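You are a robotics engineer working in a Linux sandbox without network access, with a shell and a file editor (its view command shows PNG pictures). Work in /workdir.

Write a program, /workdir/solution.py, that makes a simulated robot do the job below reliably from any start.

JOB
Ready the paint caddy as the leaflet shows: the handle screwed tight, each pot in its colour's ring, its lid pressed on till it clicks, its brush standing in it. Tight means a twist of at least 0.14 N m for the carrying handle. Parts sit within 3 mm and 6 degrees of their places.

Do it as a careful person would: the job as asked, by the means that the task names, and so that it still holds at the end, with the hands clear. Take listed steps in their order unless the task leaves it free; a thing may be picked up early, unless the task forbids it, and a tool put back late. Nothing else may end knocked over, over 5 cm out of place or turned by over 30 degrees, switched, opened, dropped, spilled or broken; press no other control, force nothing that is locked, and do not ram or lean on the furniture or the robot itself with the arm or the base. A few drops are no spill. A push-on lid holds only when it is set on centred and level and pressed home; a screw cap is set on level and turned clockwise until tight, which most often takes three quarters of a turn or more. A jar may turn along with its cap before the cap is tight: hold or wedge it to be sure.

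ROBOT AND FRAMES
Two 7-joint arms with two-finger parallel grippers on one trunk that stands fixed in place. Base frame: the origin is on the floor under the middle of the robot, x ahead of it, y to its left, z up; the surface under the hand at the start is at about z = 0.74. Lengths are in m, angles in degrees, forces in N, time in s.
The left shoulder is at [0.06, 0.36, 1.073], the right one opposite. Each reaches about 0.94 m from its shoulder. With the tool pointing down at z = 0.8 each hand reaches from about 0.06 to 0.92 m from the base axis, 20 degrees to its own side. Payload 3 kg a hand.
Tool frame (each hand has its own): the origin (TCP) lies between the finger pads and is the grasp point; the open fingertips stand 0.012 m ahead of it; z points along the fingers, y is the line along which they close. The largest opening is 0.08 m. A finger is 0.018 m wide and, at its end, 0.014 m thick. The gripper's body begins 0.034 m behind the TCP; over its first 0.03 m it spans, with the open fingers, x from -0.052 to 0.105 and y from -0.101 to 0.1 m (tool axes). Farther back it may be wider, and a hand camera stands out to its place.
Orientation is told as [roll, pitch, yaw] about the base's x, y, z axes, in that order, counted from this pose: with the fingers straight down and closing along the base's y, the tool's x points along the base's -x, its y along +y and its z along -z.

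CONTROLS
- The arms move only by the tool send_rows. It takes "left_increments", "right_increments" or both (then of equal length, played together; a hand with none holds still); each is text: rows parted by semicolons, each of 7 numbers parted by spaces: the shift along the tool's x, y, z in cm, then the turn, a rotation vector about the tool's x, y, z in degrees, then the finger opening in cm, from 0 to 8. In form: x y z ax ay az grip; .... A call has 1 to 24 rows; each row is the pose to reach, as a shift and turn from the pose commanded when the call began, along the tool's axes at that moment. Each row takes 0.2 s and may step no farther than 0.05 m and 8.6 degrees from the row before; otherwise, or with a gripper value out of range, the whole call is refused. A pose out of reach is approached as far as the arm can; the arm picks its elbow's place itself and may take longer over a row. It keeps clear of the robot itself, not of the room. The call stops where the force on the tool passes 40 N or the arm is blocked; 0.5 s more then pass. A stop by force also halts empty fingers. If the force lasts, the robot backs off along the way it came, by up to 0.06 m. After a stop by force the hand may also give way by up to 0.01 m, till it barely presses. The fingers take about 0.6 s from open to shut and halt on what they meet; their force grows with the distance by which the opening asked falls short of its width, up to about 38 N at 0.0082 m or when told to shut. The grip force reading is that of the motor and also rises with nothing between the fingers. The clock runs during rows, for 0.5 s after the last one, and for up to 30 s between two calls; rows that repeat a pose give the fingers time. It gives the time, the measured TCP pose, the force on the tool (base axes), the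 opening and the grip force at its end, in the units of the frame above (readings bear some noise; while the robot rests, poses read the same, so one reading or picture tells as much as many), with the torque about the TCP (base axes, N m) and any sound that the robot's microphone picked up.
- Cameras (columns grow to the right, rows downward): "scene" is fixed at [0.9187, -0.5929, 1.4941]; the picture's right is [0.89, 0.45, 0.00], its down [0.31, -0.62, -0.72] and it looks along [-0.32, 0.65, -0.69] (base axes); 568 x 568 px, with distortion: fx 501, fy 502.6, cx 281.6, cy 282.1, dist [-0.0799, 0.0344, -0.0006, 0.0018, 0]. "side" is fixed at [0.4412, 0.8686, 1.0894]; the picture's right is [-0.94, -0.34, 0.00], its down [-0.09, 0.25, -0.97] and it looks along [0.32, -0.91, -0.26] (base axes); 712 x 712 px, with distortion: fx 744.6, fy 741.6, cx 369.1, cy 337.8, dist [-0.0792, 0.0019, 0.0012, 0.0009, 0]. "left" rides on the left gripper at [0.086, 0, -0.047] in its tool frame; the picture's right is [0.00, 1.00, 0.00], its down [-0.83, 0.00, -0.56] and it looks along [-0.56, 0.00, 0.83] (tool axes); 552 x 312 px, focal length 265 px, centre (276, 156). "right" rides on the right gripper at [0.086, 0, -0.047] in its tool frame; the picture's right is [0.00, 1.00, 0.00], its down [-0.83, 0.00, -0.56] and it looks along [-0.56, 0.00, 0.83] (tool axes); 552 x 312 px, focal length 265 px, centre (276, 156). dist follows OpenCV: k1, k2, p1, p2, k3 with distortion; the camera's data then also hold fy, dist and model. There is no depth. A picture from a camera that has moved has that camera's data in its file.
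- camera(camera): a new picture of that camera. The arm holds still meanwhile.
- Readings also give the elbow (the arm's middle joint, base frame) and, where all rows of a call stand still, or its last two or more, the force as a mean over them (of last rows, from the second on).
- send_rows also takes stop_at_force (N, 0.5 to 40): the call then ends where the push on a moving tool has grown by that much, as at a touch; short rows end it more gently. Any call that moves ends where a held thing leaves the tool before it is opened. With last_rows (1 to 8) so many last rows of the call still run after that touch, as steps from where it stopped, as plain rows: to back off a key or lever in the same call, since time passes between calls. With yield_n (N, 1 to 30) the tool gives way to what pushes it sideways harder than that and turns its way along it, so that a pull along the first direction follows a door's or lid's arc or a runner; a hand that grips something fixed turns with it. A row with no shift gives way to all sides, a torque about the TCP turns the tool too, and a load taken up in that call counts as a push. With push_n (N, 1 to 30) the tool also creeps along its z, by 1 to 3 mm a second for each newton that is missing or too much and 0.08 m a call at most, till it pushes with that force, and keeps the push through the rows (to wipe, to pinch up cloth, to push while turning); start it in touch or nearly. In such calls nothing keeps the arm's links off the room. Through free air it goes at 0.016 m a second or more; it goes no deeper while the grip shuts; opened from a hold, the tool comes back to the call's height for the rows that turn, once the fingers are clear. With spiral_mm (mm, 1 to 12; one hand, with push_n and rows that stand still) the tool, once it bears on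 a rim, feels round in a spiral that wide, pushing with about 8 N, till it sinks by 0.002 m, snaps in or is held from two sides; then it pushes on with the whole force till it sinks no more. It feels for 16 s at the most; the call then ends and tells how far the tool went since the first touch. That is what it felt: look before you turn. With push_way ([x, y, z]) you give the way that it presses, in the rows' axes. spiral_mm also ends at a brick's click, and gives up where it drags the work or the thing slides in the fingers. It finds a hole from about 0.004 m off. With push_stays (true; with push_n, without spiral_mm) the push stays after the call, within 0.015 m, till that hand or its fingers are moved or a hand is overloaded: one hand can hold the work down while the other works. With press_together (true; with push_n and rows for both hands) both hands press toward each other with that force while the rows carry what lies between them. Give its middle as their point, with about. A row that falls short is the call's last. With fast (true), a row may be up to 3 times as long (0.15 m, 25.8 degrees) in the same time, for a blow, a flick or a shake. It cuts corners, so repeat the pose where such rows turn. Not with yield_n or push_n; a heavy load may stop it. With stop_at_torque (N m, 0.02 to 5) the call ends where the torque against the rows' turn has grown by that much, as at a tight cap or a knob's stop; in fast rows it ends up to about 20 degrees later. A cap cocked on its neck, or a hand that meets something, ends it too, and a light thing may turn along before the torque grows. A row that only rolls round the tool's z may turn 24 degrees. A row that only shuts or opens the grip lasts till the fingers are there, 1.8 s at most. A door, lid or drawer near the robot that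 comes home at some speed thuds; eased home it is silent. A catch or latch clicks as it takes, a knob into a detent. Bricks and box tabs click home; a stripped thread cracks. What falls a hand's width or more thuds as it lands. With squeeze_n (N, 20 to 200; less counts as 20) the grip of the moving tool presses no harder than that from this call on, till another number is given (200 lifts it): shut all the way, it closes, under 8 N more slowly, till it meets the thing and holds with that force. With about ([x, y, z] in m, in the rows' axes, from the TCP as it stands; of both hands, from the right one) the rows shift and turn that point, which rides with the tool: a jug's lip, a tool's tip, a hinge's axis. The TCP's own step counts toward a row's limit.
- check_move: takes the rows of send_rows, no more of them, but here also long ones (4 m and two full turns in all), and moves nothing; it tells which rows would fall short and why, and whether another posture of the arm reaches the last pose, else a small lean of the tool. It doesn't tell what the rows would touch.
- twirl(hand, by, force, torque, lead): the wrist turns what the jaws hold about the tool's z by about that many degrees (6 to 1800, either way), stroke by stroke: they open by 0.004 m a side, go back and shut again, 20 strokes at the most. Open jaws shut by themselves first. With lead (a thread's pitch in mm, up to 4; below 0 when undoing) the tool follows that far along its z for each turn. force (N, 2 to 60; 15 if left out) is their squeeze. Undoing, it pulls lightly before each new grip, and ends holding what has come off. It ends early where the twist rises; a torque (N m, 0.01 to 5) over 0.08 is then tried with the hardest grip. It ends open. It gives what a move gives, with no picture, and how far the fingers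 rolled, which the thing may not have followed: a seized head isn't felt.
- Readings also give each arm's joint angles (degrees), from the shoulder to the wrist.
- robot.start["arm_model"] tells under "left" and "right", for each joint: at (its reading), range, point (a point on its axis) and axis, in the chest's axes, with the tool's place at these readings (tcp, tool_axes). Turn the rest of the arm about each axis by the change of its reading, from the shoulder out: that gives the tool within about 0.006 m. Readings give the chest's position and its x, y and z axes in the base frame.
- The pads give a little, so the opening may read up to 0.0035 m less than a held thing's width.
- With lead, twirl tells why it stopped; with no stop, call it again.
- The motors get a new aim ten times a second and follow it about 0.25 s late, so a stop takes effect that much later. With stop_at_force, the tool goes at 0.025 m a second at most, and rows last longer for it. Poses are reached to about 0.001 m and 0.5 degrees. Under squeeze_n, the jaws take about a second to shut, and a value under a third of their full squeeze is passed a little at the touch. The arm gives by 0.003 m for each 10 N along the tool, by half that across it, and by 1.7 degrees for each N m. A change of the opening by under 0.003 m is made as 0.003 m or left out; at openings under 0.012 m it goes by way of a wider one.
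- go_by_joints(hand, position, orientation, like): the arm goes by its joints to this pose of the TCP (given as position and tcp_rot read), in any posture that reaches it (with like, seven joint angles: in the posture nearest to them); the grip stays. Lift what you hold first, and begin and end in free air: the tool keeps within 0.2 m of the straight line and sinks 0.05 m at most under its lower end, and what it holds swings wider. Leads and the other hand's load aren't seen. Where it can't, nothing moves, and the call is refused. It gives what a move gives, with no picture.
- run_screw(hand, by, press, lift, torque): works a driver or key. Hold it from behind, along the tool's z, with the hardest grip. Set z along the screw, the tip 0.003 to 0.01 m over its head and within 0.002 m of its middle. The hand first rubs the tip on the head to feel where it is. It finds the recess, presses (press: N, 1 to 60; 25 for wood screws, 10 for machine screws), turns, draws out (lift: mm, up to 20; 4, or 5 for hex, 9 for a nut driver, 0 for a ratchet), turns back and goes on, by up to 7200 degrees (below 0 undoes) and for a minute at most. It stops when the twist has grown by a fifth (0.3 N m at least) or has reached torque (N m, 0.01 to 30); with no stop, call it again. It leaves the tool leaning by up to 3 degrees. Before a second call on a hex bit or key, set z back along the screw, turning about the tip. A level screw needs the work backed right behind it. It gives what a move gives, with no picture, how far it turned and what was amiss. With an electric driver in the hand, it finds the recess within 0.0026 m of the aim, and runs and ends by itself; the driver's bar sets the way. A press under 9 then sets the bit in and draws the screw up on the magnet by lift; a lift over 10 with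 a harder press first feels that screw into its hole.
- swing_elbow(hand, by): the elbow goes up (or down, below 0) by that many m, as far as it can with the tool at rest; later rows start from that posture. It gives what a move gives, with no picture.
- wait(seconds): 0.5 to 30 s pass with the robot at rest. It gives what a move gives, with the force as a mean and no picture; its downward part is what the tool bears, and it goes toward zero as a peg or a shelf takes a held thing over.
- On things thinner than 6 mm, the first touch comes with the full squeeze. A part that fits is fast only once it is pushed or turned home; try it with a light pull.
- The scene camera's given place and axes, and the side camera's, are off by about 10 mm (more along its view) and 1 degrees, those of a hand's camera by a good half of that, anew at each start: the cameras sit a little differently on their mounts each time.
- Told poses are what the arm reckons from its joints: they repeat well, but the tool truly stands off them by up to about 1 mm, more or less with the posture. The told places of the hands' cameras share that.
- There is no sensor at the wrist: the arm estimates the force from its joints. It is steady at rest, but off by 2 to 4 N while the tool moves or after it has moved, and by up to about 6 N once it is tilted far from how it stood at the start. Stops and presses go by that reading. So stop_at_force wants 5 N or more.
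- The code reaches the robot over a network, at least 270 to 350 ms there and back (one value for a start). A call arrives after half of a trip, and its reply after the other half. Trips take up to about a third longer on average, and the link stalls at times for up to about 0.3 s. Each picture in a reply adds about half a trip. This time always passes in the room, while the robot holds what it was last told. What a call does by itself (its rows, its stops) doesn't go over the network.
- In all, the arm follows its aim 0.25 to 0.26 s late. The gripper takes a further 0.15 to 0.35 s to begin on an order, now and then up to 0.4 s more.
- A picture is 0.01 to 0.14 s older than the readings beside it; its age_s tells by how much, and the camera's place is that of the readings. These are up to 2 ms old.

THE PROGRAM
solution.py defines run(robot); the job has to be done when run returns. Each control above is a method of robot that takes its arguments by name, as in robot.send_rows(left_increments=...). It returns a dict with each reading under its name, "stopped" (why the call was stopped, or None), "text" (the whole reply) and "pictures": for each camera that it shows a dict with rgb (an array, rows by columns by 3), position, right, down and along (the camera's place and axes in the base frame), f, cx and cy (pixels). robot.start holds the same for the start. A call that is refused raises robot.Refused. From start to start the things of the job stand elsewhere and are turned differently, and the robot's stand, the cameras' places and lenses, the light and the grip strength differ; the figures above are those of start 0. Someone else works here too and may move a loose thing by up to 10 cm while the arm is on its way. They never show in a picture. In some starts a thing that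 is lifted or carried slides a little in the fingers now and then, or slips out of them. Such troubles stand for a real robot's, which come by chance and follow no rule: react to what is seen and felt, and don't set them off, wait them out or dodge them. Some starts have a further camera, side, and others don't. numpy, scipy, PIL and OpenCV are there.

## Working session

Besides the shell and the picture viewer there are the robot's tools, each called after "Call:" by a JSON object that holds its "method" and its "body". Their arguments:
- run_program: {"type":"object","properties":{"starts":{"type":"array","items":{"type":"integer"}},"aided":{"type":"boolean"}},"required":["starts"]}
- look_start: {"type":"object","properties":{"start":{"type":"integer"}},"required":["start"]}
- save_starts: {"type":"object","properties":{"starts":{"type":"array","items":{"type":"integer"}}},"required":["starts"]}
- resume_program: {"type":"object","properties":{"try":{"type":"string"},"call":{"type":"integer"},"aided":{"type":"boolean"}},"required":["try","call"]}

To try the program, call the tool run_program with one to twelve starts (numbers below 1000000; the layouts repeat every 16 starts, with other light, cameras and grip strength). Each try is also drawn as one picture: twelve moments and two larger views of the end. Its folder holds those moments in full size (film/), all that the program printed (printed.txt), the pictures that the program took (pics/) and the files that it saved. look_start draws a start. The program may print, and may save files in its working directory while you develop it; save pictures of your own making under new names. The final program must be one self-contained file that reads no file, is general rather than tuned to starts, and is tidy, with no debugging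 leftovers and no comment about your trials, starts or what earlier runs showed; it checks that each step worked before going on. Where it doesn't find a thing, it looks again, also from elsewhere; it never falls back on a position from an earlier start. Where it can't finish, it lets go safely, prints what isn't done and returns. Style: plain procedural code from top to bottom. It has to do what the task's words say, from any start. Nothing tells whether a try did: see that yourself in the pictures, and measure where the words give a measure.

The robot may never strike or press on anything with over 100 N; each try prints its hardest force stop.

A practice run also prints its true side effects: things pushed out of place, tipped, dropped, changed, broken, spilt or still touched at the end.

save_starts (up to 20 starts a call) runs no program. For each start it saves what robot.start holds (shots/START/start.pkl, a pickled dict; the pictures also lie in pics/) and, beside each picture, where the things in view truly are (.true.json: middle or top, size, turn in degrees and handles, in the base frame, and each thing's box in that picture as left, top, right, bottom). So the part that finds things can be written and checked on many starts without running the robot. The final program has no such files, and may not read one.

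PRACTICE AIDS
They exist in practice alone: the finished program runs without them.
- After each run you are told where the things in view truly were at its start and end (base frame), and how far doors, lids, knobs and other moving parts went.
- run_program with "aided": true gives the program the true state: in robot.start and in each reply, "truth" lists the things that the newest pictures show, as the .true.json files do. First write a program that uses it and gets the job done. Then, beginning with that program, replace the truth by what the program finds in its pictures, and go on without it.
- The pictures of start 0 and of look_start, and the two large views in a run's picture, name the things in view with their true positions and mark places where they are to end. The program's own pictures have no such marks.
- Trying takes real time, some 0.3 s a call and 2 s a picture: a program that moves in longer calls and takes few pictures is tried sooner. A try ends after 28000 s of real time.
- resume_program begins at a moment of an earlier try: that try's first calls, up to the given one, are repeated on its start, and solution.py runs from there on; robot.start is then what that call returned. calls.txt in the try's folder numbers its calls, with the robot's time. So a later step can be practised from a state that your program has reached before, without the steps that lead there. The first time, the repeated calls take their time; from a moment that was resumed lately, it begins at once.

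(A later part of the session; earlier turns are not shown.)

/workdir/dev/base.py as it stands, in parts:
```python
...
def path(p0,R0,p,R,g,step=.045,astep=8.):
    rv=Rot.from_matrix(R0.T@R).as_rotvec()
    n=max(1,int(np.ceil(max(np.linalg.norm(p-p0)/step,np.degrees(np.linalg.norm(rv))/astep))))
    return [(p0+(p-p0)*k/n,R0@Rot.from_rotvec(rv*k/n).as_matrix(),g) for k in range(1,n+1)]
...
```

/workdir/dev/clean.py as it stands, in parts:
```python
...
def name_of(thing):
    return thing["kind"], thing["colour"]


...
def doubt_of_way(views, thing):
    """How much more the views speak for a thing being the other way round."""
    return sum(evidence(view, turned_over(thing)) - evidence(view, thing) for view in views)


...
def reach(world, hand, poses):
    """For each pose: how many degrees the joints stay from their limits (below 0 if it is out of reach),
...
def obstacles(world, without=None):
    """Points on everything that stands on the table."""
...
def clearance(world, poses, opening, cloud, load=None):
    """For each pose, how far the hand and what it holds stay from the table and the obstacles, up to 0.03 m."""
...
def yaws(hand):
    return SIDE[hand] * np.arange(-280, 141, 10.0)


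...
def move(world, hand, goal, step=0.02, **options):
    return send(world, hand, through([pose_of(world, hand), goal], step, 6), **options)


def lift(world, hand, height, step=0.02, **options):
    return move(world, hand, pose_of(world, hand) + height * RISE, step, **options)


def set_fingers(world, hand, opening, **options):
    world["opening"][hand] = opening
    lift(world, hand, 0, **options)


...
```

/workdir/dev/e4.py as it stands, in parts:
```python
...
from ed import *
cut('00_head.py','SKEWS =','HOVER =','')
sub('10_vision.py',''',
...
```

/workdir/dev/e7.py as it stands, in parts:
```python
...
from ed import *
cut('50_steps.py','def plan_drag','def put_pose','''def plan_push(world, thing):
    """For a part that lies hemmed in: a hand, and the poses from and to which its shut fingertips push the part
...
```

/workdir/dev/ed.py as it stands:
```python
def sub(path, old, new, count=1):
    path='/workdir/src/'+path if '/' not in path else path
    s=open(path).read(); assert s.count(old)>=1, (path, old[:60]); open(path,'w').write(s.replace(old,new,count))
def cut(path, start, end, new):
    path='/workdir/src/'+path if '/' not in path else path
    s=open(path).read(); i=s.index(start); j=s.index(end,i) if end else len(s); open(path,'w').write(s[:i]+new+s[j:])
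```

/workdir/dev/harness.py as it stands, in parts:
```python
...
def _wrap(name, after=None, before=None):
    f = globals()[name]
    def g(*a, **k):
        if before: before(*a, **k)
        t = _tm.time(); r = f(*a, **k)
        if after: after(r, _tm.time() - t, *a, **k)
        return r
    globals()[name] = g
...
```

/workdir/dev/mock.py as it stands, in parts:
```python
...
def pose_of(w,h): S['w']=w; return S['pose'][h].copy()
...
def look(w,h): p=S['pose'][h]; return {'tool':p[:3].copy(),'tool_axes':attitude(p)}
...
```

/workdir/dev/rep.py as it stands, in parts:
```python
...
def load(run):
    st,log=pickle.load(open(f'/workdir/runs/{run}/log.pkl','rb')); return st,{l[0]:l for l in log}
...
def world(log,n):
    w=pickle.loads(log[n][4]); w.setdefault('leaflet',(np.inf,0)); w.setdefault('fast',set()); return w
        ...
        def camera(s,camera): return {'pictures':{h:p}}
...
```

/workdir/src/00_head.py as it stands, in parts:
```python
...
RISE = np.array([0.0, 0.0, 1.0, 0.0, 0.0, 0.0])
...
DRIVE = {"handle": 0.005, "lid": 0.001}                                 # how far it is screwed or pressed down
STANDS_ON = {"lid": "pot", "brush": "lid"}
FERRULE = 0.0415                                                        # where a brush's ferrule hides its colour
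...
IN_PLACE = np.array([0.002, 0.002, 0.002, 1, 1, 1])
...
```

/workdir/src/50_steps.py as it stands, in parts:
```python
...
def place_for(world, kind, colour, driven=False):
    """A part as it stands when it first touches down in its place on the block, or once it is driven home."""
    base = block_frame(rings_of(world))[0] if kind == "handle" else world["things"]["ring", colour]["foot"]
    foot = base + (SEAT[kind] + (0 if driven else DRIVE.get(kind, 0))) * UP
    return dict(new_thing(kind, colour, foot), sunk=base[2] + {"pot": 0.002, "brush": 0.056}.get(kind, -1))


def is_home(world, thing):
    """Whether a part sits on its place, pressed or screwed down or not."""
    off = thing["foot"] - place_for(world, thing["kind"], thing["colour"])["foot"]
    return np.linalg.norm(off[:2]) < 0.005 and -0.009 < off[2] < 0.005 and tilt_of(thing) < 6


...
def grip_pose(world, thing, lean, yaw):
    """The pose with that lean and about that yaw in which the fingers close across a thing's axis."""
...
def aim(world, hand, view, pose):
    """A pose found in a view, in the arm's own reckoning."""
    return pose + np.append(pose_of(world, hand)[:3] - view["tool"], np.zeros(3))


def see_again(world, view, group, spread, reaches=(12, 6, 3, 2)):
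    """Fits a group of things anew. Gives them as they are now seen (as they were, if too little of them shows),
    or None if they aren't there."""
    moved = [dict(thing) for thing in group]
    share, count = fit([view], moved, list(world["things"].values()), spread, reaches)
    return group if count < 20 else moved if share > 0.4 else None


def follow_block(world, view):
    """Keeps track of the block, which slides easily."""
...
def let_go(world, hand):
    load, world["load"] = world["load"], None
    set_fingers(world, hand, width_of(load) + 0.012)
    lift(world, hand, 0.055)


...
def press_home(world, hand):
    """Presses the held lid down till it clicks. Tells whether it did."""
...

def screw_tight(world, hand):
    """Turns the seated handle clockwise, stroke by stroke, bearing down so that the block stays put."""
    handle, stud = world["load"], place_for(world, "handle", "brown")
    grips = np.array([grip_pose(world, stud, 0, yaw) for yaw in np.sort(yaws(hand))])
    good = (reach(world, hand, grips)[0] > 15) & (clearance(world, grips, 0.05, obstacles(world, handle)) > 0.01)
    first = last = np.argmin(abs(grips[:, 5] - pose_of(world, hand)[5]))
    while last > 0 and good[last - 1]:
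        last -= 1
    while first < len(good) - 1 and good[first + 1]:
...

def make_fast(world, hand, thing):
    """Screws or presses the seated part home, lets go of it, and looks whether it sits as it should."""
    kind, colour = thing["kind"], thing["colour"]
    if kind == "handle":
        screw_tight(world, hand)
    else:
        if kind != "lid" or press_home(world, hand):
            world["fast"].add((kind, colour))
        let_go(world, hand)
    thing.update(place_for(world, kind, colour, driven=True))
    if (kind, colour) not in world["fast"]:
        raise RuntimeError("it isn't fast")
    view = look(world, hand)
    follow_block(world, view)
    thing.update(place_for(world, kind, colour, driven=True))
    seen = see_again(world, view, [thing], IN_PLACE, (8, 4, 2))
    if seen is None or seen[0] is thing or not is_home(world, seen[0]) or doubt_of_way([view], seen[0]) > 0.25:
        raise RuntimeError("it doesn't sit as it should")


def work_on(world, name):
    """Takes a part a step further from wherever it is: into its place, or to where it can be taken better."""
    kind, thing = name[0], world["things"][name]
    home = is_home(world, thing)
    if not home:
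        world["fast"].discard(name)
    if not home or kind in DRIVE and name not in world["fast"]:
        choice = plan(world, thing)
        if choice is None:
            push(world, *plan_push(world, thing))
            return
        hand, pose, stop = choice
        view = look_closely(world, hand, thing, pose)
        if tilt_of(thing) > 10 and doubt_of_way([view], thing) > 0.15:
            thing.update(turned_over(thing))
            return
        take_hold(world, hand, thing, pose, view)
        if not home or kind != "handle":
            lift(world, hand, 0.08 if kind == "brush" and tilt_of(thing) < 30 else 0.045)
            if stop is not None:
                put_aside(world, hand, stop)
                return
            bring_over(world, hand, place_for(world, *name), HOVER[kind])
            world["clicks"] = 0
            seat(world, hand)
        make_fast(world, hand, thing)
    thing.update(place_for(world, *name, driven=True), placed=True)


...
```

View /workdir/dev/v.png

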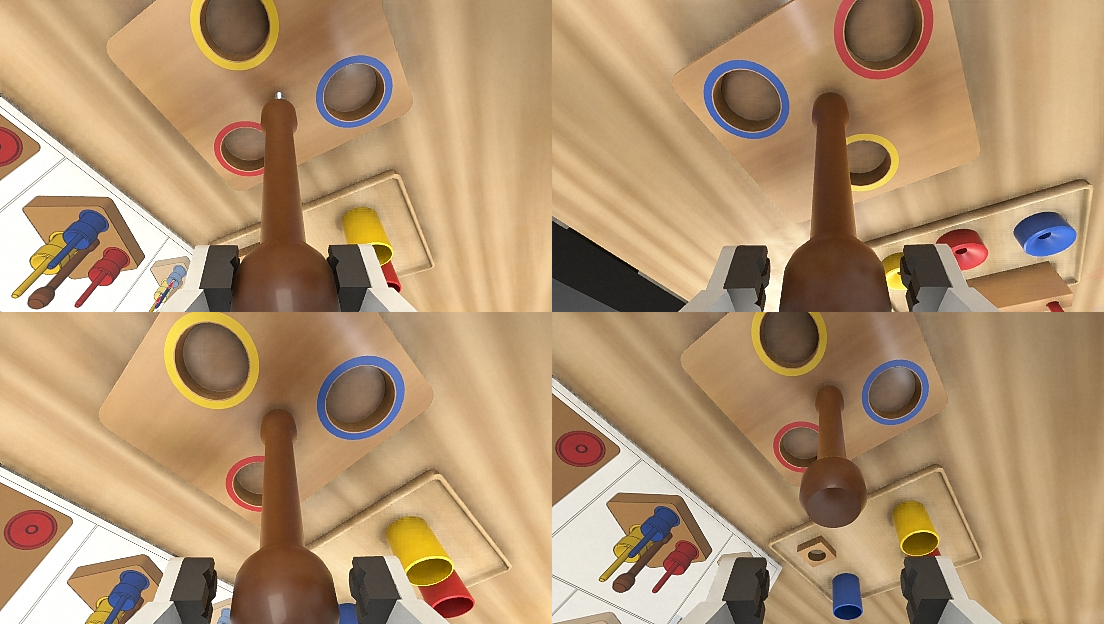

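```bash
cd /workdir && ls dev | tr '\n' ' '; cat > dev/t29.py <<'EOF'
from rep import *
for run in sys.argv[1:]:
    st,log=load(run); prev=None; out=[]; pend=None; hy=by=None
    for n in sorted(log):
        l=log[n]
        if l[1]=='send_rows':
            h='left' if 'left_increments' in l[2] else 'right'
            if 'stop_at_torque' in l[2]:
                a=(prev[h+'_tcp_rot'][2]-l[3][h+'_tcp_rot'][2]+3)%360-3
                pend='#%d %.0f%s'%(n,a,'!' if l[3]['stopped'] else '')
            prev=l[3]
        if l[1]=='camera':
            t={x['name']:x for x in l[3].get('truth',[])}
            if 'carrying handle' in t and 'paint caddy block' in t:
                y,b=t['carrying handle']['yaw'],t['paint caddy block']['yaw']
                if pend and hy is not None: out.append(pend+'(h%.0f b%.0f)'%((hy-y+3)%360-3,(by-b+180)%360-180))
                hy,by,pend=y,b,None
    print(run,' '.join(out[-4:]))
EOF
python3 dev/t29.py 016_start3 016_start4 016_start5 017_start6 024_start17 024_start18 024_start19 024_start21 024_start22 024_start20; grep -il twirl dev/*.py runs/*/solution.py 2>/dev/null | head; awk '/===== \(.handle/{p=1} /===== \(.pot/{if(p) exit} p' runs/024_start19/full.txt | tail -22 | cut -c1-170
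```

```text
base.py brief.sh build.sh clean.py col.py col2.py dbg14.py e1.py e2.py e3.py e4.py e5.py e6.py e7.py ed.py edge.py ev1.py geo1.py handv.py harness.py k.txt kin0.py list.py m1.npy m1r.npy mock.py mont.py old_edge.txt rep.py sc1.py sc2.py sc3.py sc4.py scenes0.png scenes1.png settle.py settle2.py settle3.py shape.py shape2.py shape3.py shape4.py shape5.py sides.png src_v1 sum.sh t1.py t10.py t11.py t12.py t13.py t14.py t15.py t16.py t17.py t18.py t19.py t2.py t20.py t21.py t22.py t23.py t24.py t25.py t26.py t27.py t28.py t29.py t3.py t4.py t5.py t6.py t7.py t8.py t9.py v.png v1.png x1.npy 016_start3 #96 252(h253 b0) #104 251(h249 b0) #112 28!(h0 b2) #120 5!(h1 b0)
016_start4 #96 252(h253 b0) #104 252(h250 b0) #112 99!(h100 b0) #120 13!(h9 b0)
016_start5 #95 252(h250 b1) #103 252(h252 b1) #111 9!(h3 b0) #119 7!(h-1 b1)
017_start6 #117 252(h251 b0) #125 252(h251 b0) #133 249!(h249 b0) #141 17!(h8 b1)
024_start17 #96 252(h252 b0) #104 252(h253 b1) #112 170!(h170 b0) #120 15!(h6 b0)
024_start18 #97 252(h251 b0) #105 251(h252 b0) #113 51!(h10 b4) #121 16!(h0 b0)
024_start19 #96 252(h252 b0) #104 252(h251 b0) #112 218!(h207 b3) #120 11!(h-1 b-1)
024_start21 #104 252(h252 b0) #112 28!(h28 b0) #120 155!(h141 b0) #128 2!(h351 b1)
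024_start22 #115 252(h252 b0) #123 252(h252 b0) #131 43!(h19 b0) #139 5!(h3 b1)
024_start20 #68 176(h177 b-1) #76 252(h251 b0) #84 24!(h25 b1) #92 11!(h11 b0)
runs/003_start1/solution.py
runs/004_start1/solution.py
  #107 picture left
  see ok 1.00 n 220 stud 666.9 181.7 770.2 yaw 76.25
  #108 l n=1  t=206 p=668.5 182.4 904.0 r=0.1 -0.1 178.0 F=0.1 0.1 0.2 Tz=-0.04 o=50.2/0 
  #109 l n=14  t=209 p=668.4 182.6 904.7 r=0.0 0.0 70.2 F=-0.3 0.1 0.3 Tz=-0.04 o=50.2/0 
  #110 l n=1 eeze_n=25 t=211 p=668.3 182.9 904.6 r=-0.1 -0.1 69.8 F=-1.0 0.2 0.6 Tz=0.08 o=32.4/24 
  #111 l n=1  t=212 p=668.4 182.8 904.6 r=0.0 -0.1 69.9 F=-3.6 1.1 8.3 Tz=0.09 o=32.4/25 
  #112 l n=22 torque=0.25 t=217 p=669.0 182.3 903.2 r=0.1 0.0 -148.0 F=0.3 -2.4 0.3 Tz=-0.06 o=33.2/27 STOP 
  #113 l n=1  t=218 p=668.8 182.4 903.7 r=0.0 0.0 -148.1 F=0.5 -0.7 -6.2 Tz=-0.21 o=33.2/27 
  #114 l n=1  t=220 p=669.0 182.2 904.3 r=0.1 0.0 -148.1 F=1.3 0.8 0.4 Tz=-0.04 o=50.2/0 
  #115 picture left
  see ok 1.00 n 206 stud 669.3 182.2 770.1 yaw 73.63
  #116 l n=1  t=222 p=670.4 183.5 906.5 r=0.1 0.0 -148.1 F=0.5 0.2 -0.3 Tz=-0.15 o=50.2/0 
  #117 l n=14  t=226 p=670.8 183.5 906.0 r=0.1 -0.2 70.4 F=0.3 -0.1 -0.1 Tz=-0.15 o=50.2/0 
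  #118 l n=1 eeze_n=25 t=228 p=670.7 183.4 906.2 r=0.1 -0.2 70.0 F=0.1 -0.3 0.3 Tz=-0.06 o=32.9/25 
  #119 l n=1  t=229 p=670.8 183.4 906.1 r=0.1 -0.2 70.0 F=-1.6 0.6 5.9 Tz=-0.08 o=32.9/25 
  #120 l n=22 torque=0.25 t=230 p=671.0 183.3 905.5 r=0.0 0.0 58.6 F=-0.2 -0.3 0.8 Tz=-0.09 o=33.2/26 STOP 
  #121 l n=1  t=232 p=670.9 183.5 906.0 r=0.0 0.0 58.5 F=0.5 0.7 -4.9 Tz=-0.20 o=33.2/26 
  #122 l n=1  t=233 p=671.3 183.8 906.5 r=0.0 0.0 58.4 F=-0.3 0.1 -0.3 Tz=-0.14 o=50.2/0 
  #123 l n=3  t=235 p=670.7 183.4 963.8 r=0.0 0.0 58.4 F=0.7 -0.1 -0.8 Tz=-0.25 o=50.2/0 
  #124 picture left
  see ok 1.00 n 161 stud 669.9 182.5 770.1 yaw 73.65
  see ok 1.17 n 116 brown handle foot 669.8 182.2 769.9 ax 0.0 0.1 s0.81 | true 670 183 846 tilt 0 err -0.2 -0.7 -0.6
```

```bash
cd /workdir && cat > dev/x_torque.py <<'EOF'
import numpy as np
def run(robot):
    def go(rows, **o):
        r = robot.send_rows(left_increments='; '.join('0 0 %.2f 0 0 %.1f %.1f' % tuple(x) for x in rows), **o); return r
    def show(tag, r): print('%-12s yaw %.1f z %.1f Tz %.3f Fz %.1f o %.1f g %.0f %s %s' % (tag, r['left_tcp_rot'][2], r['left_position'][2]*1000, r['left_wrist_torque'][2], r['left_force'][2], r['left_opening']*1000, r['left_grip_force'], (r['stopped'] or '')[:40], [l for l in r['text'].split('\n') if 'heard' in l]))
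    def truth():
        t = {x['name']: x for x in robot.camera(camera='left')['truth']}; print('   truth', t['carrying handle']['yaw'], t['paint caddy block']['yaw'], t['paint caddy block']['centre'], t['carrying handle']['centre'])
    truth()
    for sq, turn, press in ((25, 6, 0.35), (25, 6, 0.35), (25, 12, 0.35), (25, 3, 0.35), (200, 6, 0.35), (200, 6, 0.6), (200, 6, 0), (25, 6, 0)):
        print('--- squeeze', sq, 'turn', turn, 'press', press)
        show('open', go([(0, 0, 5)] * 3))
        show('shut', go([(0, 0, 0)], squeeze_n=sq))
        show('press', go([(press, 0, 0)] * 3))
        show('twist', go([(0, a, 0) for a in np.arange(1.5, turn + 0.1, 1.5)]))
        show('wait', robot.wait(seconds=0.5))
        show('open', go([(0, 0, 5)] * 3))
        show('wait', robot.wait(seconds=0.5))
        truth()
        go([(-press, -turn, 5)] * 2) if turn < 8 else go([(-press, -turn / 2, 5), (-press, -turn, 5)])
EOF
cp dev/x_torque.py solution.py; sed -n 115,119p runs/024_start19/calls.txt | cut -c1-100
```

```text
115 220.7 s camera
116 222.0 s send_rows
117 225.7 s send_rows
118 227.6 s send_rows
119 228.7 s send_rows
```

Call:
{"method": "resume_program", "body": {"try": "runs/024_start19", "call": 117, "aided": true}}

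```text
start 19: the program ran to its end; ended at 334 s after 73 calls; force stops 0; side effects: none; picture: runs/025_start19/film.png
truly, at the start (base frame, m): paint caddy block middle [0.65, 0.186, 0.762], turned 76.0 degrees; red paint pot middle [0.665, 0.446, 0.771], turned -112.0 degrees; stubby red brush middle [0.74, -0.132, 0.811], turned -87.0 degrees; yellow paint pot middle [0.596, 0.445, 0.771], turned -87.0 degrees; stubby yellow brush middle [0.591, -0.14, 0.811], turned -87.0 degrees; blue paint pot middle [0.746, 0.546, 0.771], turned -87.0 degrees; stubby blue brush middle [0.666, -0.136, 0.811], turned -87.0 degrees; carrying handle middle [0.746, 0.446, 0.819], turned 93.0 degrees; red funnel lid middle [0.653, -0.03, 0.755], turned -74.0 degrees; yellow funnel lid middle [0.575, -0.043, 0.755], turned 93.0 degrees; blue funnel lid middle [0.746, -0.032, 0.755], turned 93.0 degrees; lid and brush tray middle [0.663, -0.078, 0.764], turned -87.0 degrees; paint caddy leaflet middle [0.915, 0.2, 0.873], turned -90.0 degrees; paint pot tray middle [0.664, 0.493, 0.749], turned -87.0 degrees
truly, at the end (base frame, m): paint caddy block middle [0.655, 0.188, 0.762], turned 71.0 degrees; red paint pot middle [0.665, 0.446, 0.771], turned -112.0 degrees; stubby red brush middle [0.74, -0.132, 0.811], turned -87.0 degrees; yellow paint pot middle [0.596, 0.445, 0.771], turned -87.0 degrees; stubby yellow brush middle [0.591, -0.14, 0.811], turned -87.0 degrees; blue paint pot middle [0.746, 0.546, 0.771], turned -87.0 degrees; stubby blue brush middle [0.666, -0.136, 0.811], turned -87.0 degrees; carrying handle middle [0.67, 0.183, 0.846], turned -132.0 degrees; red funnel lid middle [0.653, -0.03, 0.755], turned -74.0 degrees;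 yellow funnel lid middle [0.575, -0.043, 0.755], turned 93.0 degrees; blue funnel lid middle [0.746, -0.032, 0.755], turned 93.0 degrees; paint caddy leaflet middle [0.915, 0.2, 0.873], turned -90.0 degrees; lid and brush tray middle [0.663, -0.078, 0.764], turned -87.0 degrees; paint pot tray middle [0.664, 0.493, 0.749], turned -87.0 degrees
 yaw 69.6 z 906.7 Tz -0.200 Fz 7.6 o 32.9 g 24  []
twist        yaw 67.2 z 906.7 Tz -0.170 Fz 6.9 o 32.7 g 24  []
wait         yaw 67.1 z 906.6 Tz -0.250 Fz 7.0 o 32.7 g 24  []
open         yaw 67.0 z 906.6 Tz -0.320 Fz 0.2 o 49.7 g 0  []
wait         yaw 67.0 z 906.6 Tz -0.330 Fz 0.3 o 49.7 g 0  []
   truth -131.0 72.0 [0.656, 0.188, 0.762] [0.671, 0.183, 0.846]
--- squeeze 200 turn 6 press 0.35
open         yaw 69.5 z 906.7 Tz -0.150 Fz 0.2 o 49.7 g 0  []
shut         yaw 69.9 z 906.7 Tz -0.050 Fz 0.4 o 32.7 g 30  []
press        yaw 69.8 z 906.6 Tz -0.120 Fz 7.5 o 32.7 g 32  []
twist        yaw 64.7 z 906.4 Tz 0.200 Fz 7.5 o 32.4 g 32  []
wait         yaw 64.6 z 906.4 Tz 0.130 Fz 7.7 o 32.4 g 31  []
open         yaw 64.6 z 906.4 Tz -0.130 Fz 0.7 o 50.2 g 0  []
wait         yaw 64.6 z 906.4 Tz -0.130 Fz 1.1 o 50.2 g 0  []
   truth -131.0 72.0 [0.656, 0.188, 0.762] [0.671, 0.183, 0.846]
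--- squeeze 200 turn 6 press 0.6
open         yaw 69.9 z 906.4 Tz -0.220 Fz 1.6 o 50.2 g 0  []
shut         yaw 69.9 z 906.4 Tz -0.260 Fz 1.5 o 32.7 g 31  []
press        yaw 69.8 z 906.4 Tz -0.260 Fz 12.2 o 32.7 g 31  []
twist        yaw 64.5 z 905.9 Tz 0.230 Fz 10.6 o 32.1 g 31  []
wait         yaw 64.3 z 905.8 Tz 0.140 Fz 10.7 o 32.1 g 31  []
open         yaw 64.3 z 905.8 Tz -0.080 Fz 0.5 o 50.2 g 0  []
wait         yaw 64.3 z 905.9 Tz -0.080 Fz 0.4 o 50.2 g 0  []
   truth -131.0 72.0 [0.656, 0.188, 0.762] [0.671, 0.183, 0.846]
--- squeeze 200 turn 6 press 0
open         yaw 69.8 z 906.1 Tz 0.040 Fz -0.3 o 50.2 g 0  []
shut         yaw 69.7 z 906.1 Tz 0.000 Fz -0.2 o 32.7 g 31  []
press        yaw 69.7 z 906.1 Tz -0.010 Fz -0.3 o 32.7 g 30  []
twist        yaw 64.3 z 906.0 Tz 0.110 Fz -0.1 o 32.4 g 30  []
wait         yaw 64.1 z 906.0 Tz 0.020 Fz 0.1 o 32.4 g 29  []
open         yaw 64.1 z 905.8 Tz -0.080 Fz 0.9 o 50.2 g 0  []
wait         yaw 64.1 z 905.9 Tz -0.080 Fz 1.1 o 50.2 g 0  []
   truth -132.0 71.0 [0.655, 0.188, 0.762] [0.67, 0.183, 0.846]
--- squeeze 25 turn 6 press 0
open         yaw 69.7 z 905.8 Tz -0.010 Fz 1.0 o 50.2 g 0  []
shut         yaw 69.7 z 905.8 Tz 0.000 Fz 1.2 o 32.9 g 25  []
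press        yaw 69.7 z 905.8 Tz 0.000 Fz 1.0 o 32.9 g 24  []
twist        yaw 64.4 z 905.9 Tz 0.100 Fz 1.1 o 32.4 g 23  []
wait         yaw 64.2 z 905.9 Tz -0.010 Fz 1.1 o 32.4 g 23  []
open         yaw 63.7 z 905.9 Tz -0.140 Fz 1.0 o 50.5 g 0  []
wait         yaw 63.7 z 905.9 Tz -0.140 Fz 1.2 o 50.5 g 0  []
   truth -132.0 71.0 [0.655, 0.188, 0.762] [0.67, 0.183, 0.846]
```

```bash
cd /workdir && cat runs/025_start19/printed.txt | head -40 | cut -c1-100; sed -n 1,200p runs/003_start1/solution.py | grep -n -i -B3 -A6 twirl | head -40; grep -i -A3 "twirl\|twist" runs/003_start1/printed.txt runs/004_start1/printed.txt | cut -c1-260 | head -40
```

```text
   truth -120.0 73.0 [0.655, 0.187, 0.762] [0.67, 0.183, 0.846]
--- squeeze 25 turn 6 press 0.35
open         yaw 69.9 z 906.2 Tz -0.070 Fz 0.2 o 50.2 g 0  []
shut         yaw 70.0 z 906.2 Tz -0.070 Fz 0.2 o 32.9 g 24  []
press        yaw 70.0 z 906.2 Tz -0.050 Fz 5.7 o 32.9 g 25  []
twist        yaw 64.3 z 906.2 Tz 0.190 Fz 8.2 o 32.9 g 25  []
wait         yaw 64.2 z 906.2 Tz 0.150 Fz 8.1 o 32.9 g 25  []
open         yaw 64.2 z 906.2 Tz -0.060 Fz 0.6 o 50.0 g 0  []
wait         yaw 64.2 z 906.2 Tz -0.060 Fz 0.6 o 50.0 g 0  []
   truth -125.0 73.0 [0.655, 0.187, 0.762] [0.67, 0.183, 0.846]
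--- squeeze 25 turn 6 press 0.35
open         yaw 69.6 z 906.2 Tz -0.040 Fz 1.5 o 50.0 g 0  []
shut         yaw 69.6 z 906.2 Tz -0.050 Fz 1.4 o 32.4 g 24  []
press        yaw 69.6 z 906.2 Tz -0.040 Fz 7.0 o 32.4 g 25  []
twist        yaw 65.1 z 906.1 Tz 0.430 Fz 7.2 o 32.4 g 24  []
wait         yaw 64.9 z 906.1 Tz 0.440 Fz 5.2 o 32.4 g 25  []
open         yaw 64.9 z 906.1 Tz 0.020 Fz -0.4 o 50.5 g 0  []
wait         yaw 64.8 z 906.1 Tz 0.030 Fz -0.4 o 50.5 g 0  []
   truth -129.0 73.0 [0.655, 0.187, 0.762] [0.67, 0.183, 0.846]
--- squeeze 25 turn 12 press 0.35
open         yaw 69.8 z 906.1 Tz -0.090 Fz 0.6 o 50.5 g 0  []
shut         yaw 69.8 z 906.1 Tz -0.170 Fz 0.1 o 32.7 g 25  []
press        yaw 69.7 z 906.1 Tz -0.210 Fz 5.6 o 32.7 g 25  []
twist        yaw 58.9 z 905.5 Tz 0.360 Fz 6.4 o 32.7 g 25  []
wait         yaw 58.7 z 905.5 Tz 0.280 Fz 6.1 o 32.7 g 25  []
open         yaw 58.7 z 905.5 Tz -0.160 Fz 0.6 o 49.7 g 0  []
wait         yaw 58.7 z 905.5 Tz -0.160 Fz 0.6 o 49.7 g 0  []
   truth -131.0 72.0 [0.656, 0.188, 0.762] [0.671, 0.183, 0.846]
--- squeeze 25 turn 3 press 0.35
open         yaw 69.7 z 906.4 Tz -0.160 Fz 0.1 o 49.7 g 0  []
shut         yaw 69.6 z 906.7 Tz -0.180 Fz 0.1 o 32.9 g 24  []
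press        yaw 69.6 z 906.7 Tz -0.200 Fz 7.6 o 32.9 g 24  []
twist        yaw 67.2 z 906.7 Tz -0.170 Fz 6.9 o 32.7 g 24  []
wait         yaw 67.1 z 906.6 Tz -0.250 Fz 7.0 o 32.7 g 24  []
open         yaw 67.0 z 906.6 Tz -0.320 Fz 0.2 o 49.7 g 0  []
wait         yaw 67.0 z 906.6 Tz -0.330 Fz 0.3 o 49.7 g 0  []
   truth -131.0 72.0 [0.656, 0.188, 0.762] [0.671, 0.183, 0.846]
--- squeeze 200 turn 6 press 0.35
open         yaw 69.5 z 906.7 Tz -0.150 Fz 0.2 o 49.7 g 0  []
shut         yaw 69.9 z 906.7 Tz -0.050 Fz 0.4 o 32.7 g 30  []
73-            send('left',[(p,R@Rot.from_euler('z',10*j,degrees=True).as_matrix(),0) for j in range(1,7)],'turn',push_n=8,stop_at_torque=.3)
74-            pic('side','turn'); tr('carrying handle'); tr('paint caddy block')
75-        for k in range(3):
76:            r=rep('left',robot.twirl(hand='left',by=360,force=30,torque=.2,lead=1.25),'twirl')
77:            pic('side','twirl'); tr('carrying handle'); tr('paint caddy block')
78-        p,R=S['left']
79-        move('left',p,g=.08); move('left',p+[0,0,.06]); pic('left','end')
80-    finally: save()
runs/003_start1/printed.txt:twirl t 59.8 [0.6817, 0.1533, 0.9075] [0.0, -0.3, -179.7] F [0.3, 1.2, -2.6] T [-0.09, 0.04, -0.06] open 0.0507 0.0 stop None ['fingers rolled: 360.0', 'strokes: 3']
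runs/003_start1/printed.txt-   truth [{'name': 'carrying handle', 'centre': [0.682, 0.153, 0.849], 'size': [0.034, 0.034, 0.151], 'yaw': -99.0, 'tilt': 0, 'foot_top_z': [0.773, 0.924]}]
runs/003_start1/printed.txt-   truth [{'name': 'paint caddy block', 'centre': [0.675, 0.14, 0.762], 'size': [0.19, 0.175, 0.044], 'yaw': 152.0, 'tilt': 0, 'foot_top_z': [0.74, 0.784]}]
runs/003_start1/printed.txt:twirl t 89.1 [0.6819, 0.1527, 0.9062] [-0.7, -0.6, -179.7] F [0.0, -0.6, -2.0] T [-0.01, 0.12, -0.03] open 0.0507 0.0 stop None ['fingers rolled: 360.0', 'strokes: 3']
runs/003_start1/printed.txt-   truth [{'name': 'carrying handle', 'centre': [0.682, 0.152, 0.847], 'size': [0.034, 0.034, 0.151], 'yaw': -100.0, 'tilt': 0, 'foot_top_z': [0.772, 0.923]}]
runs/003_start1/printed.txt-   truth [{'name': 'paint caddy block', 'centre': [0.675, 0.139, 0.762], 'size': [0.19, 0.175, 0.044], 'yaw': 151.0, 'tilt': 0, 'foot_top_z': [0.74, 0.784]}]
runs/003_start1/printed.txt:twirl t 119.7 [0.6824, 0.153, 0.9043] [-0.5, -0.4, -179.9] F [0.6, 0.5, -0.3] T [-0.13, 0.14, 0.23] open 0.0505 0.0 stop None ['fingers rolled: 360.0', 'strokes: 3']
runs/003_start1/printed.txt-   truth [{'name': 'carrying handle', 'centre': [0.682, 0.153, 0.846], 'size': [0.034, 0.034, 0.151], 'yaw': -102.0, 'tilt': 0, 'foot_top_z': [0.771, 0.922]}]
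runs/003_start1/printed.txt-   truth [{'name': 'paint caddy block', 'centre': [0.675, 0.139, 0.762], 'size': [0.19, 0.175, 0.044], 'yaw': 151.0, 'tilt': 0, 'foot_top_z': [0.74, 0.784]}]
runs/003_start1/printed.txt- left t 121.7 err mm [0. 0. 0.] deg [-0.   0.1  0. ] F [0.6, 0.5, -0.2] T [-0.13, 0.13, 0.23] open 0.0794 0.0 stop None J [-11.4, 35.0, 34.1, 101.1, -24.4, 52.1, -146.6]
--
runs/004_start1/printed.txt:twirl t 145.2 [0.6825, 0.1533, 0.9042] [-0.5, 0.6, -56.7] F [1.0, 0.9, -0.9] T [-0.3, 0.09, 0.11] open 0.0503 0.0 stop the twist at the wrist rose to the torque asked for ['fingers rolled: 115.0', 'strokes: 3', 'stopped: the twist a
runs/004_start1/printed.txt-dict_keys(['stopped', 'text', 'time_s', 'left_position', 'left_tcp_rot', 'left_force', 'left_mean force', 'left_wrist_torque', 'left_opening', 'left_grip_force', 'left_joint angles', 'left_elbow', 'right_position', 'right_tcp_rot', 
runs/004_start1/printed.txt-   truth [{'name': 'carrying handle', 'centre': [0.682, 0.153, 0.846], 'size': [0.034, 0.034, 0.151], 'yaw': 139.0, 'tilt': 0, 'foot_top_z': [0.77, 0.921]}]
runs/004_start1/printed.txt-   truth [{'name': 'paint caddy block', 'centre': [0.673, 0.141, 0.762], 'size': [0.19, 0.175, 0.044], 'yaw': 142.0, 'tilt': 0, 'foot_top_z': [0.74, 0.784]}]
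runs/004_start1/printed.txt:twirl t 158.3 [0.682, 0.1527, 0.904] [-0.4, 0.6, -61.0] F [0.8, 0.4, -1.1] T [-0.26, 0.0, 0.24] open 0.0503 0.2 stop the twist at the wrist rose to the torque asked for ['fingers rolled: 2.0', 'strokes: 2', 'stopped: the twist at th
runs/004_start1/printed.txt-dict_keys(['stopped', 'text', 'time_s', 'left_position', 'left_tcp_rot', 'left_force', 'left_mean force', 'left_wrist_torque', 'left_opening', 'left_grip_force', 'left_joint angles', 'left_elbow', 'right_position', 'right_tcp_rot', 
runs/004_start1/printed.txt-   truth [{'name': 'carrying handle', 'centre': [0.682, 0.153, 0.846], 'size': [0.034, 0.034, 0.151], 'yaw': 134.0, 'tilt': 0, 'foot_top_z': [0.77, 0.921]}]
runs/004_start1/printed.txt-   truth [{'name': 'paint caddy block', 'centre': [0.672, 0.141, 0.762], 'size': [0.19, 0.175, 0.044], 'yaw': 141.0, 'tilt': 0, 'foot_top_z': [0.74, 0.784]}]
runs/004_start1/printed.txt:twirl t 171.2 [0.6818, 0.1523, 0.9039] [-0.2, 0.6, -63.4] F [0.8, -0.4, -1.2] T [-0.03, -0.02, 0.0] open 0.0503 0.1 stop the twist at the wrist rose to the torque asked for ['fingers rolled: 2.0', 'strokes: 2', 'stopped: the twist a
runs/004_start1/printed.txt-dict_keys(['stopped', 'text', 'time_s', 'left_position', 'left_tcp_rot', 'left_force', 'left_mean force', 'left_wrist_torque', 'left_opening', 'left_grip_force', 'left_joint angles', 'left_elbow', 'right_position', 'right_tcp_rot', 
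runs/004_start1/printed.txt-   truth [{'name': 'carrying handle', 'centre': [0.682, 0.152, 0.846], 'size': [0.034, 0.034, 0.151], 'yaw': 131.0, 'tilt': 0, 'foot_top_z': [0.77, 0.921]}]
runs/004_start1/printed.txt-   truth [{'name': 'paint caddy block', 'centre': [0.671, 0.141, 0.762], 'size': [0.19, 0.175, 0.044], 'yaw': 138.0, 'tilt': 0, 'foot_top_z': [0.74, 0.784]}]
```

```bash
cd /workdir && cat > /tmp/e.py <<'EOF'
import sys; sys.path.insert(0,'/workdir/dev')
from ed import *
cut('50_steps.py','def screw_tight(world, hand):','def make_fast(','''def twist_withstood(world, hand):
    """Bears down on the handle, turns it slowly a little further and lets go. Gives the twist that it withstood,
    as the drop in torque on letting go: that reading is only steady while the arm rests."""
    poses = np.tile(pose_of(world, hand) - 0.0035 * RISE, (8, 1))
    poses[:, 5] -= [0, 0, 2, 4, 6, 8, 8, 8]
    send(world, hand, poses)
    torque = world["reading"][hand + "_wrist_torque"][2]
    set_fingers(world, hand, 0.05)
    return torque - world["reading"][hand + "_wrist_torque"][2]


def stroke_range(world, hand, handle):
    """The yaws between which the hand can turn freely round the handle."""
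    grips = np.array([grip_pose(world, place_for(world, *name_of(handle)), 0, yaw) for yaw in np.sort(yaws(hand))])
    good = (reach(world, hand, grips)[0] > 15) & (clearance(world, grips, 0.05, obstacles(world, handle)) > 0.01)
    first = last = np.argmin(abs(grips[:, 5] - pose_of(world, hand)[5]))
    while last > 0 and good[last - 1]:
        last -= 1
    while first < len(good) - 1 and good[first + 1]:
        first += 1
    return grips[first, 5], max(grips[last, 5], grips[first, 5] - 260)


def screw_tight(world, hand):
    """Turns the seated handle clockwise, stroke by stroke, bearing down so that the block stays put.
    Tells whether it got tight."""
    handle, world["load"] = world["load"], None
    (start, end), turned = stroke_range(world, hand, handle), 0
    for stroke in range(20):
        here = pose_of(world, hand)
        angles = np.arange(0, max(here[5] - end, 0) + 1, 12 if stroke else 8)[:23]
        steps = np.outer(angles, [0, 0, -PITCH / 360, 0, 0, -1])
        if not stroke:
            arm = here[:3] - handle["foot"]
            steps[:, :3] += Rotation.from_euler("z", -angles[:, None], degrees=True).apply(arm) - arm
        lift(world, hand, -0.0035)
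        stopped = send(world, hand, pose_of(world, hand) + steps, stop_at_torque=0.25)
        turned += here[5] - pose_of(world, hand)[5]
        if stopped and twist_withstood(world, hand) > TIGHT:
            return True
        set_fingers(world, hand, 0.05)
        if turned > 2300:
            break
        view = look(world, hand)
        follow_block(world, view)
        handle.update(place_for(world, *name_of(handle)))
        handle["foot"][2] -= min(turned / 360 * PITCH, DRIVE["handle"])
        move(world, hand, aim(world, hand, view, grip_pose(world, handle, 0, pose_of(world, hand)[5])))
        here = pose_of(world, hand)
        send(world, hand, np.linspace(here, np.append(here[:5], start), 15)[1:])
        set_fingers(world, hand, 0, squeeze_n=25)
    set_fingers(world, hand, 0.05)
    return False


''')
cut('50_steps.py','def make_fast(','def work_on(','''def make_fast(world, hand, thing):
    """Screws or presses the seated part home, lets go of it, and looks whether it sits as it should."""
    kind, colour = name = name_of(thing)
    if kind == "handle":
        fast = screw_tight(world, hand)
        lift(world, hand, 0.055)
    else:
        fast = kind != "lid" or press_home(world, hand)
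        let_go(world, hand)
    thing.update(place_for(world, kind, colour, driven=True))
    if not fast:
        raise RuntimeError("it isn't fast")
    world["fast"].add(name)
    view = look(world, hand)
    follow_block(world, view)
    thing.update(place_for(world, kind, colour, driven=True))
    seen = see_again(world, view, [thing], IN_PLACE, (8, 4, 2))
    if seen is None or seen[0] is thing or not is_home(world, seen[0]) or doubt_of_way([view], seen[0]) > 0.25:
        raise RuntimeError("it doesn't sit as it should")
    if kind == "handle" and seen[0]["foot"][2] > thing["foot"][2] + 0.002:
        world["fast"].discard(name)
        raise RuntimeError("it isn't screwed all the way down")


''')
sub('00_head.py','''STANDS_ON =''','''PITCH = 0.00125                                                         # of the handle's thread
TIGHT = 0.22                                                            # N m: the twist asked for, with a margin
STANDS_ON =''')
EOF
python3 /tmp/e.py && cat >> dev/harness.py <<'EOF'
_wrap('twist_withstood', lambda r, t, *a: print('  twist %.2f' % r))
EOF
cat > dev/sc5.py <<'EOF'


def _yaws(w, h):
    look(w, h); t = _W['truth']; print('  yaws', t['carrying handle']['yaw'], t['paint caddy block']['yaw'], t['carrying handle']['centre'])
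_st = screw_tight
def screw_tight(w, h):
    r = _st(w, h); _yaws(w, h)
    for _ in range(2):
        set_fingers(w, h, 0, squeeze_n=25); twist_withstood(w, h); _yaws(w, h)
    return r
_send5 = send
def send(w, h, poses, **o):
    r = _send5(w, h, poses, **o)
    if 'stop_at_torque' in o and not r:
        lift(w, h, 0.003); print('  free', end=''); twist_withstood(w, h)
    return r
_fp = fit_part
def fit_part(w, n):
    _fp(w, n); raise SystemExit
EOF
dev/build.sh dev/sc5.py; grep -n "screw\|torque" dev/mock.py | head
```

```text
1367 dev/clean.py
58:def screw_tight(w,h):
66:for k,f in dict(rows=rows,pose_of=pose_of,send=send,look=look,see_again=see_again,take_stock=take_stock,lower=lower,screw_tight=screw_tight,find_route=find_route,plan=plan,
```

```bash
cd /workdir && grep -n "doesn't sit" -B16 runs/024_start17/full.txt | cut -c1-200; grep -n "can't be put" -B12 -A14 runs/024_start20/full.txt | cut -c1-200
```

```text
340-  held 0.86 n 125 in hand 78.6 -0.0 90.3 slant -40.7 red brush foot 787.4 -179.0 744.2 ax 0.1 0.1 s0.90 | true 787 -178 811 tilt 0 err 0.5 -0.9 0.7
341-  #262 l n=4  t=475 p=788.1 -178.3 942.1 r=-0.2 -40.1 -19.9 F=0.1 0.4 -0.7 Tz=-0.05 o=12.2/29 
342-  #264 l n=17  t=480 p=744.6 155.3 951.9 r=0.1 -40.5 -120.1 F=-3.0 1.9 1.1 Tz=-0.04 o=12.2/28 
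343-  #265 picture left
344-  load share 0.92 n 125 in hand 78.6 -0.0 90.3 slant -40.7 y -0.0 red brush foot 745.1 154.9 833.0 ax 0.1 0.2 s0.90 | true 746 157 899 tilt 0 err -0.8 -1.9 1.5
345-  see ok 0.72 n 104 stud 681.8 153.0 770.5 yaw 150.73
346-  see ok 0.73 n 33 red lid foot 743.6 153.8 800.1 ax 0.0 0.0 s0.88 | true 744 156 810 tilt 0 err -0.4 -2.2 1.1
347-  #266 l n=1  t=482 p=742.7 154.2 950.0 r=0.0 -40.5 -120.1 F=-2.3 1.6 0.5 Tz=0.01 o=12.2/29 
348-  #267 l n=24 _force=6 t=487 p=742.8 153.2 877.9 r=0.0 -40.5 -120.1 F=-1.6 -0.1 1.3 Tz=0.03 o=12.2/29 
349-  #268 l n=3 _force=6 t=489 p=743.0 153.4 875.7 r=0.0 -40.5 -120.0 F=-1.6 -0.1 1.9 Tz=-0.09 o=12.2/29 STOP 
350-  touched at 0.3
351-  #269 l n=1  t=490 p=743.0 153.5 875.6 r=-0.3 -40.9 -119.8 F=-1.2 0.2 1.8 Tz=-0.13 o=25.2/0 
352-  #270 l n=3  t=492 p=743.0 154.2 931.0 r=-0.3 -40.9 -119.8 F=-0.3 -0.2 0.5 Tz=-0.28 o=25.2/0 
353-  #271 picture left
354-  see ok 0.86 n 121 stud 682.0 153.1 770.8 yaw 150.33
355-  see ok 0.99 n 76 red brush foot 743.6 154.1 757.6 ax 0.2 -0.2 s0.90 | true 744 155 824 tilt 1 err -0.1 -1.1 1.1
356:red brush: it doesn't sit as it should
304-  see ok 0.99 n 93 blue lid foot 594.2 206.5 799.8 ax 0.4 -0.3 s0.90 | true 594 207 810 tilt 0 err 0.3 -0.6 0.8
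305-===== ('brush', 'red') real 518
306-  plan 0.8s ('right', array([  0.793,  -0.188,   0.864,   0.   , -20.   ,  50.   ]), 0.12, None)
307-  #226 r n=16  t=404 p=792.2 -188.5 921.1 r=-0.4 -19.9 50.0 F=-1.5 0.7 0.0 Tz=-0.02 o=31.1/0 
308-  #227 picture right
309-  see ok 0.93 n 107 red brush foot 791.0 -187.8 744.0 ax 0.0 0.1 s0.93 | true 790 -188 811 tilt 0 err 1.1 0.4 0.5
310-  #228 r n=1  t=405 p=790.5 -187.2 903.0 r=0.2 -20.1 49.7 F=-1.4 1.0 1.1 Tz=0.01 o=31.1/0 
311-  #229 r n=3 _force=8 t=408 p=790.5 -187.9 863.0 r=0.0 -19.7 50.3 F=-1.9 -0.6 0.6 Tz=0.09 o=31.1/0 
312-  #230 r n=1 eeze_n=200 t=409 p=790.4 -187.6 862.8 r=0.0 -19.7 50.3 F=-2.0 -0.7 0.5 Tz=0.09 o=12.3/28 
313-  #231 picture right
314-  held 0.85 n 119 in hand 40.6 0.0 112.8 slant -20.2 red brush foot 791.4 -187.5 744.1 ax 0.1 0.0 s0.93 | true 790 -188 811 tilt 0 err 1.5 0.6 0.6
315-  #232 r n=4  t=411 p=790.0 -187.2 942.2 r=0.1 -19.6 50.3 F=-0.3 -0.6 -0.2 Tz=0.07 o=12.3/28 
316:red brush: it can't be put there as it is held
317-  #233 r n=15 _force=6 t=416 p=790.9 -187.3 863.0 r=0.0 -19.6 50.3 F=-0.8 0.3 0.6 Tz=0.12 o=12.3/28 STOP 
318-  #234 r n=1  t=417 p=790.8 -187.3 863.0 r=0.0 -19.7 50.3 F=-0.9 0.3 0.6 Tz=0.11 o=25.2/0 
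319-  #235 r n=3  t=419 p=790.8 -187.7 918.1 r=0.0 -19.6 50.3 F=-1.6 0.5 -1.5 Tz=-0.01 o=25.2/0 
320-  #237 r n=19  t=424 p=418.5 -679.6 1036.5 r=0.4 0.0 -19.9 F=-1.0 -0.1 0.2 Tz=0.13 o=25.2/0 
321-  #239 l n=11  t=427 p=549.9 399.5 1079.8 r=0.2 0.1 -0.1 F=1.4 1.5 -1.7 Tz=0.03 o=66.8/0 
322-  #240 joints [-2.0, -9.8, -2.6, 128.4, -0.5, 61.6, -4.5] [0.5496, 0.4005, 1.0799] None
323-  #242 l n=6  t=434 p=580.3 419.3 1050.1 r=-0.1 -0.2 0.1 F=-0.1 0.6 -0.8 Tz=0.10 o=66.8/0 
324-  #243 picture left
325-  #245 l n=10  t=438 p=580.5 169.7 1050.2 r=-0.1 -0.2 0.1 F=-0.1 3.2 -2.1 Tz=-0.01 o=66.8/0 
326-  #246 picture left
327-  #248 l n=10  t=442 p=579.8 -59.8 1048.6 r=0.3 0.1 -0.1 F=-0.6 2.0 -1.0 Tz=-0.01 o=66.8/0 
328-  #249 picture left
329-  stock 1.0s missing [] leaflet [0.875 0.18 ] 
330-  #   red ring foot 701.5 210.3 770.0 ax 0.0 0.0 s0.00 
```

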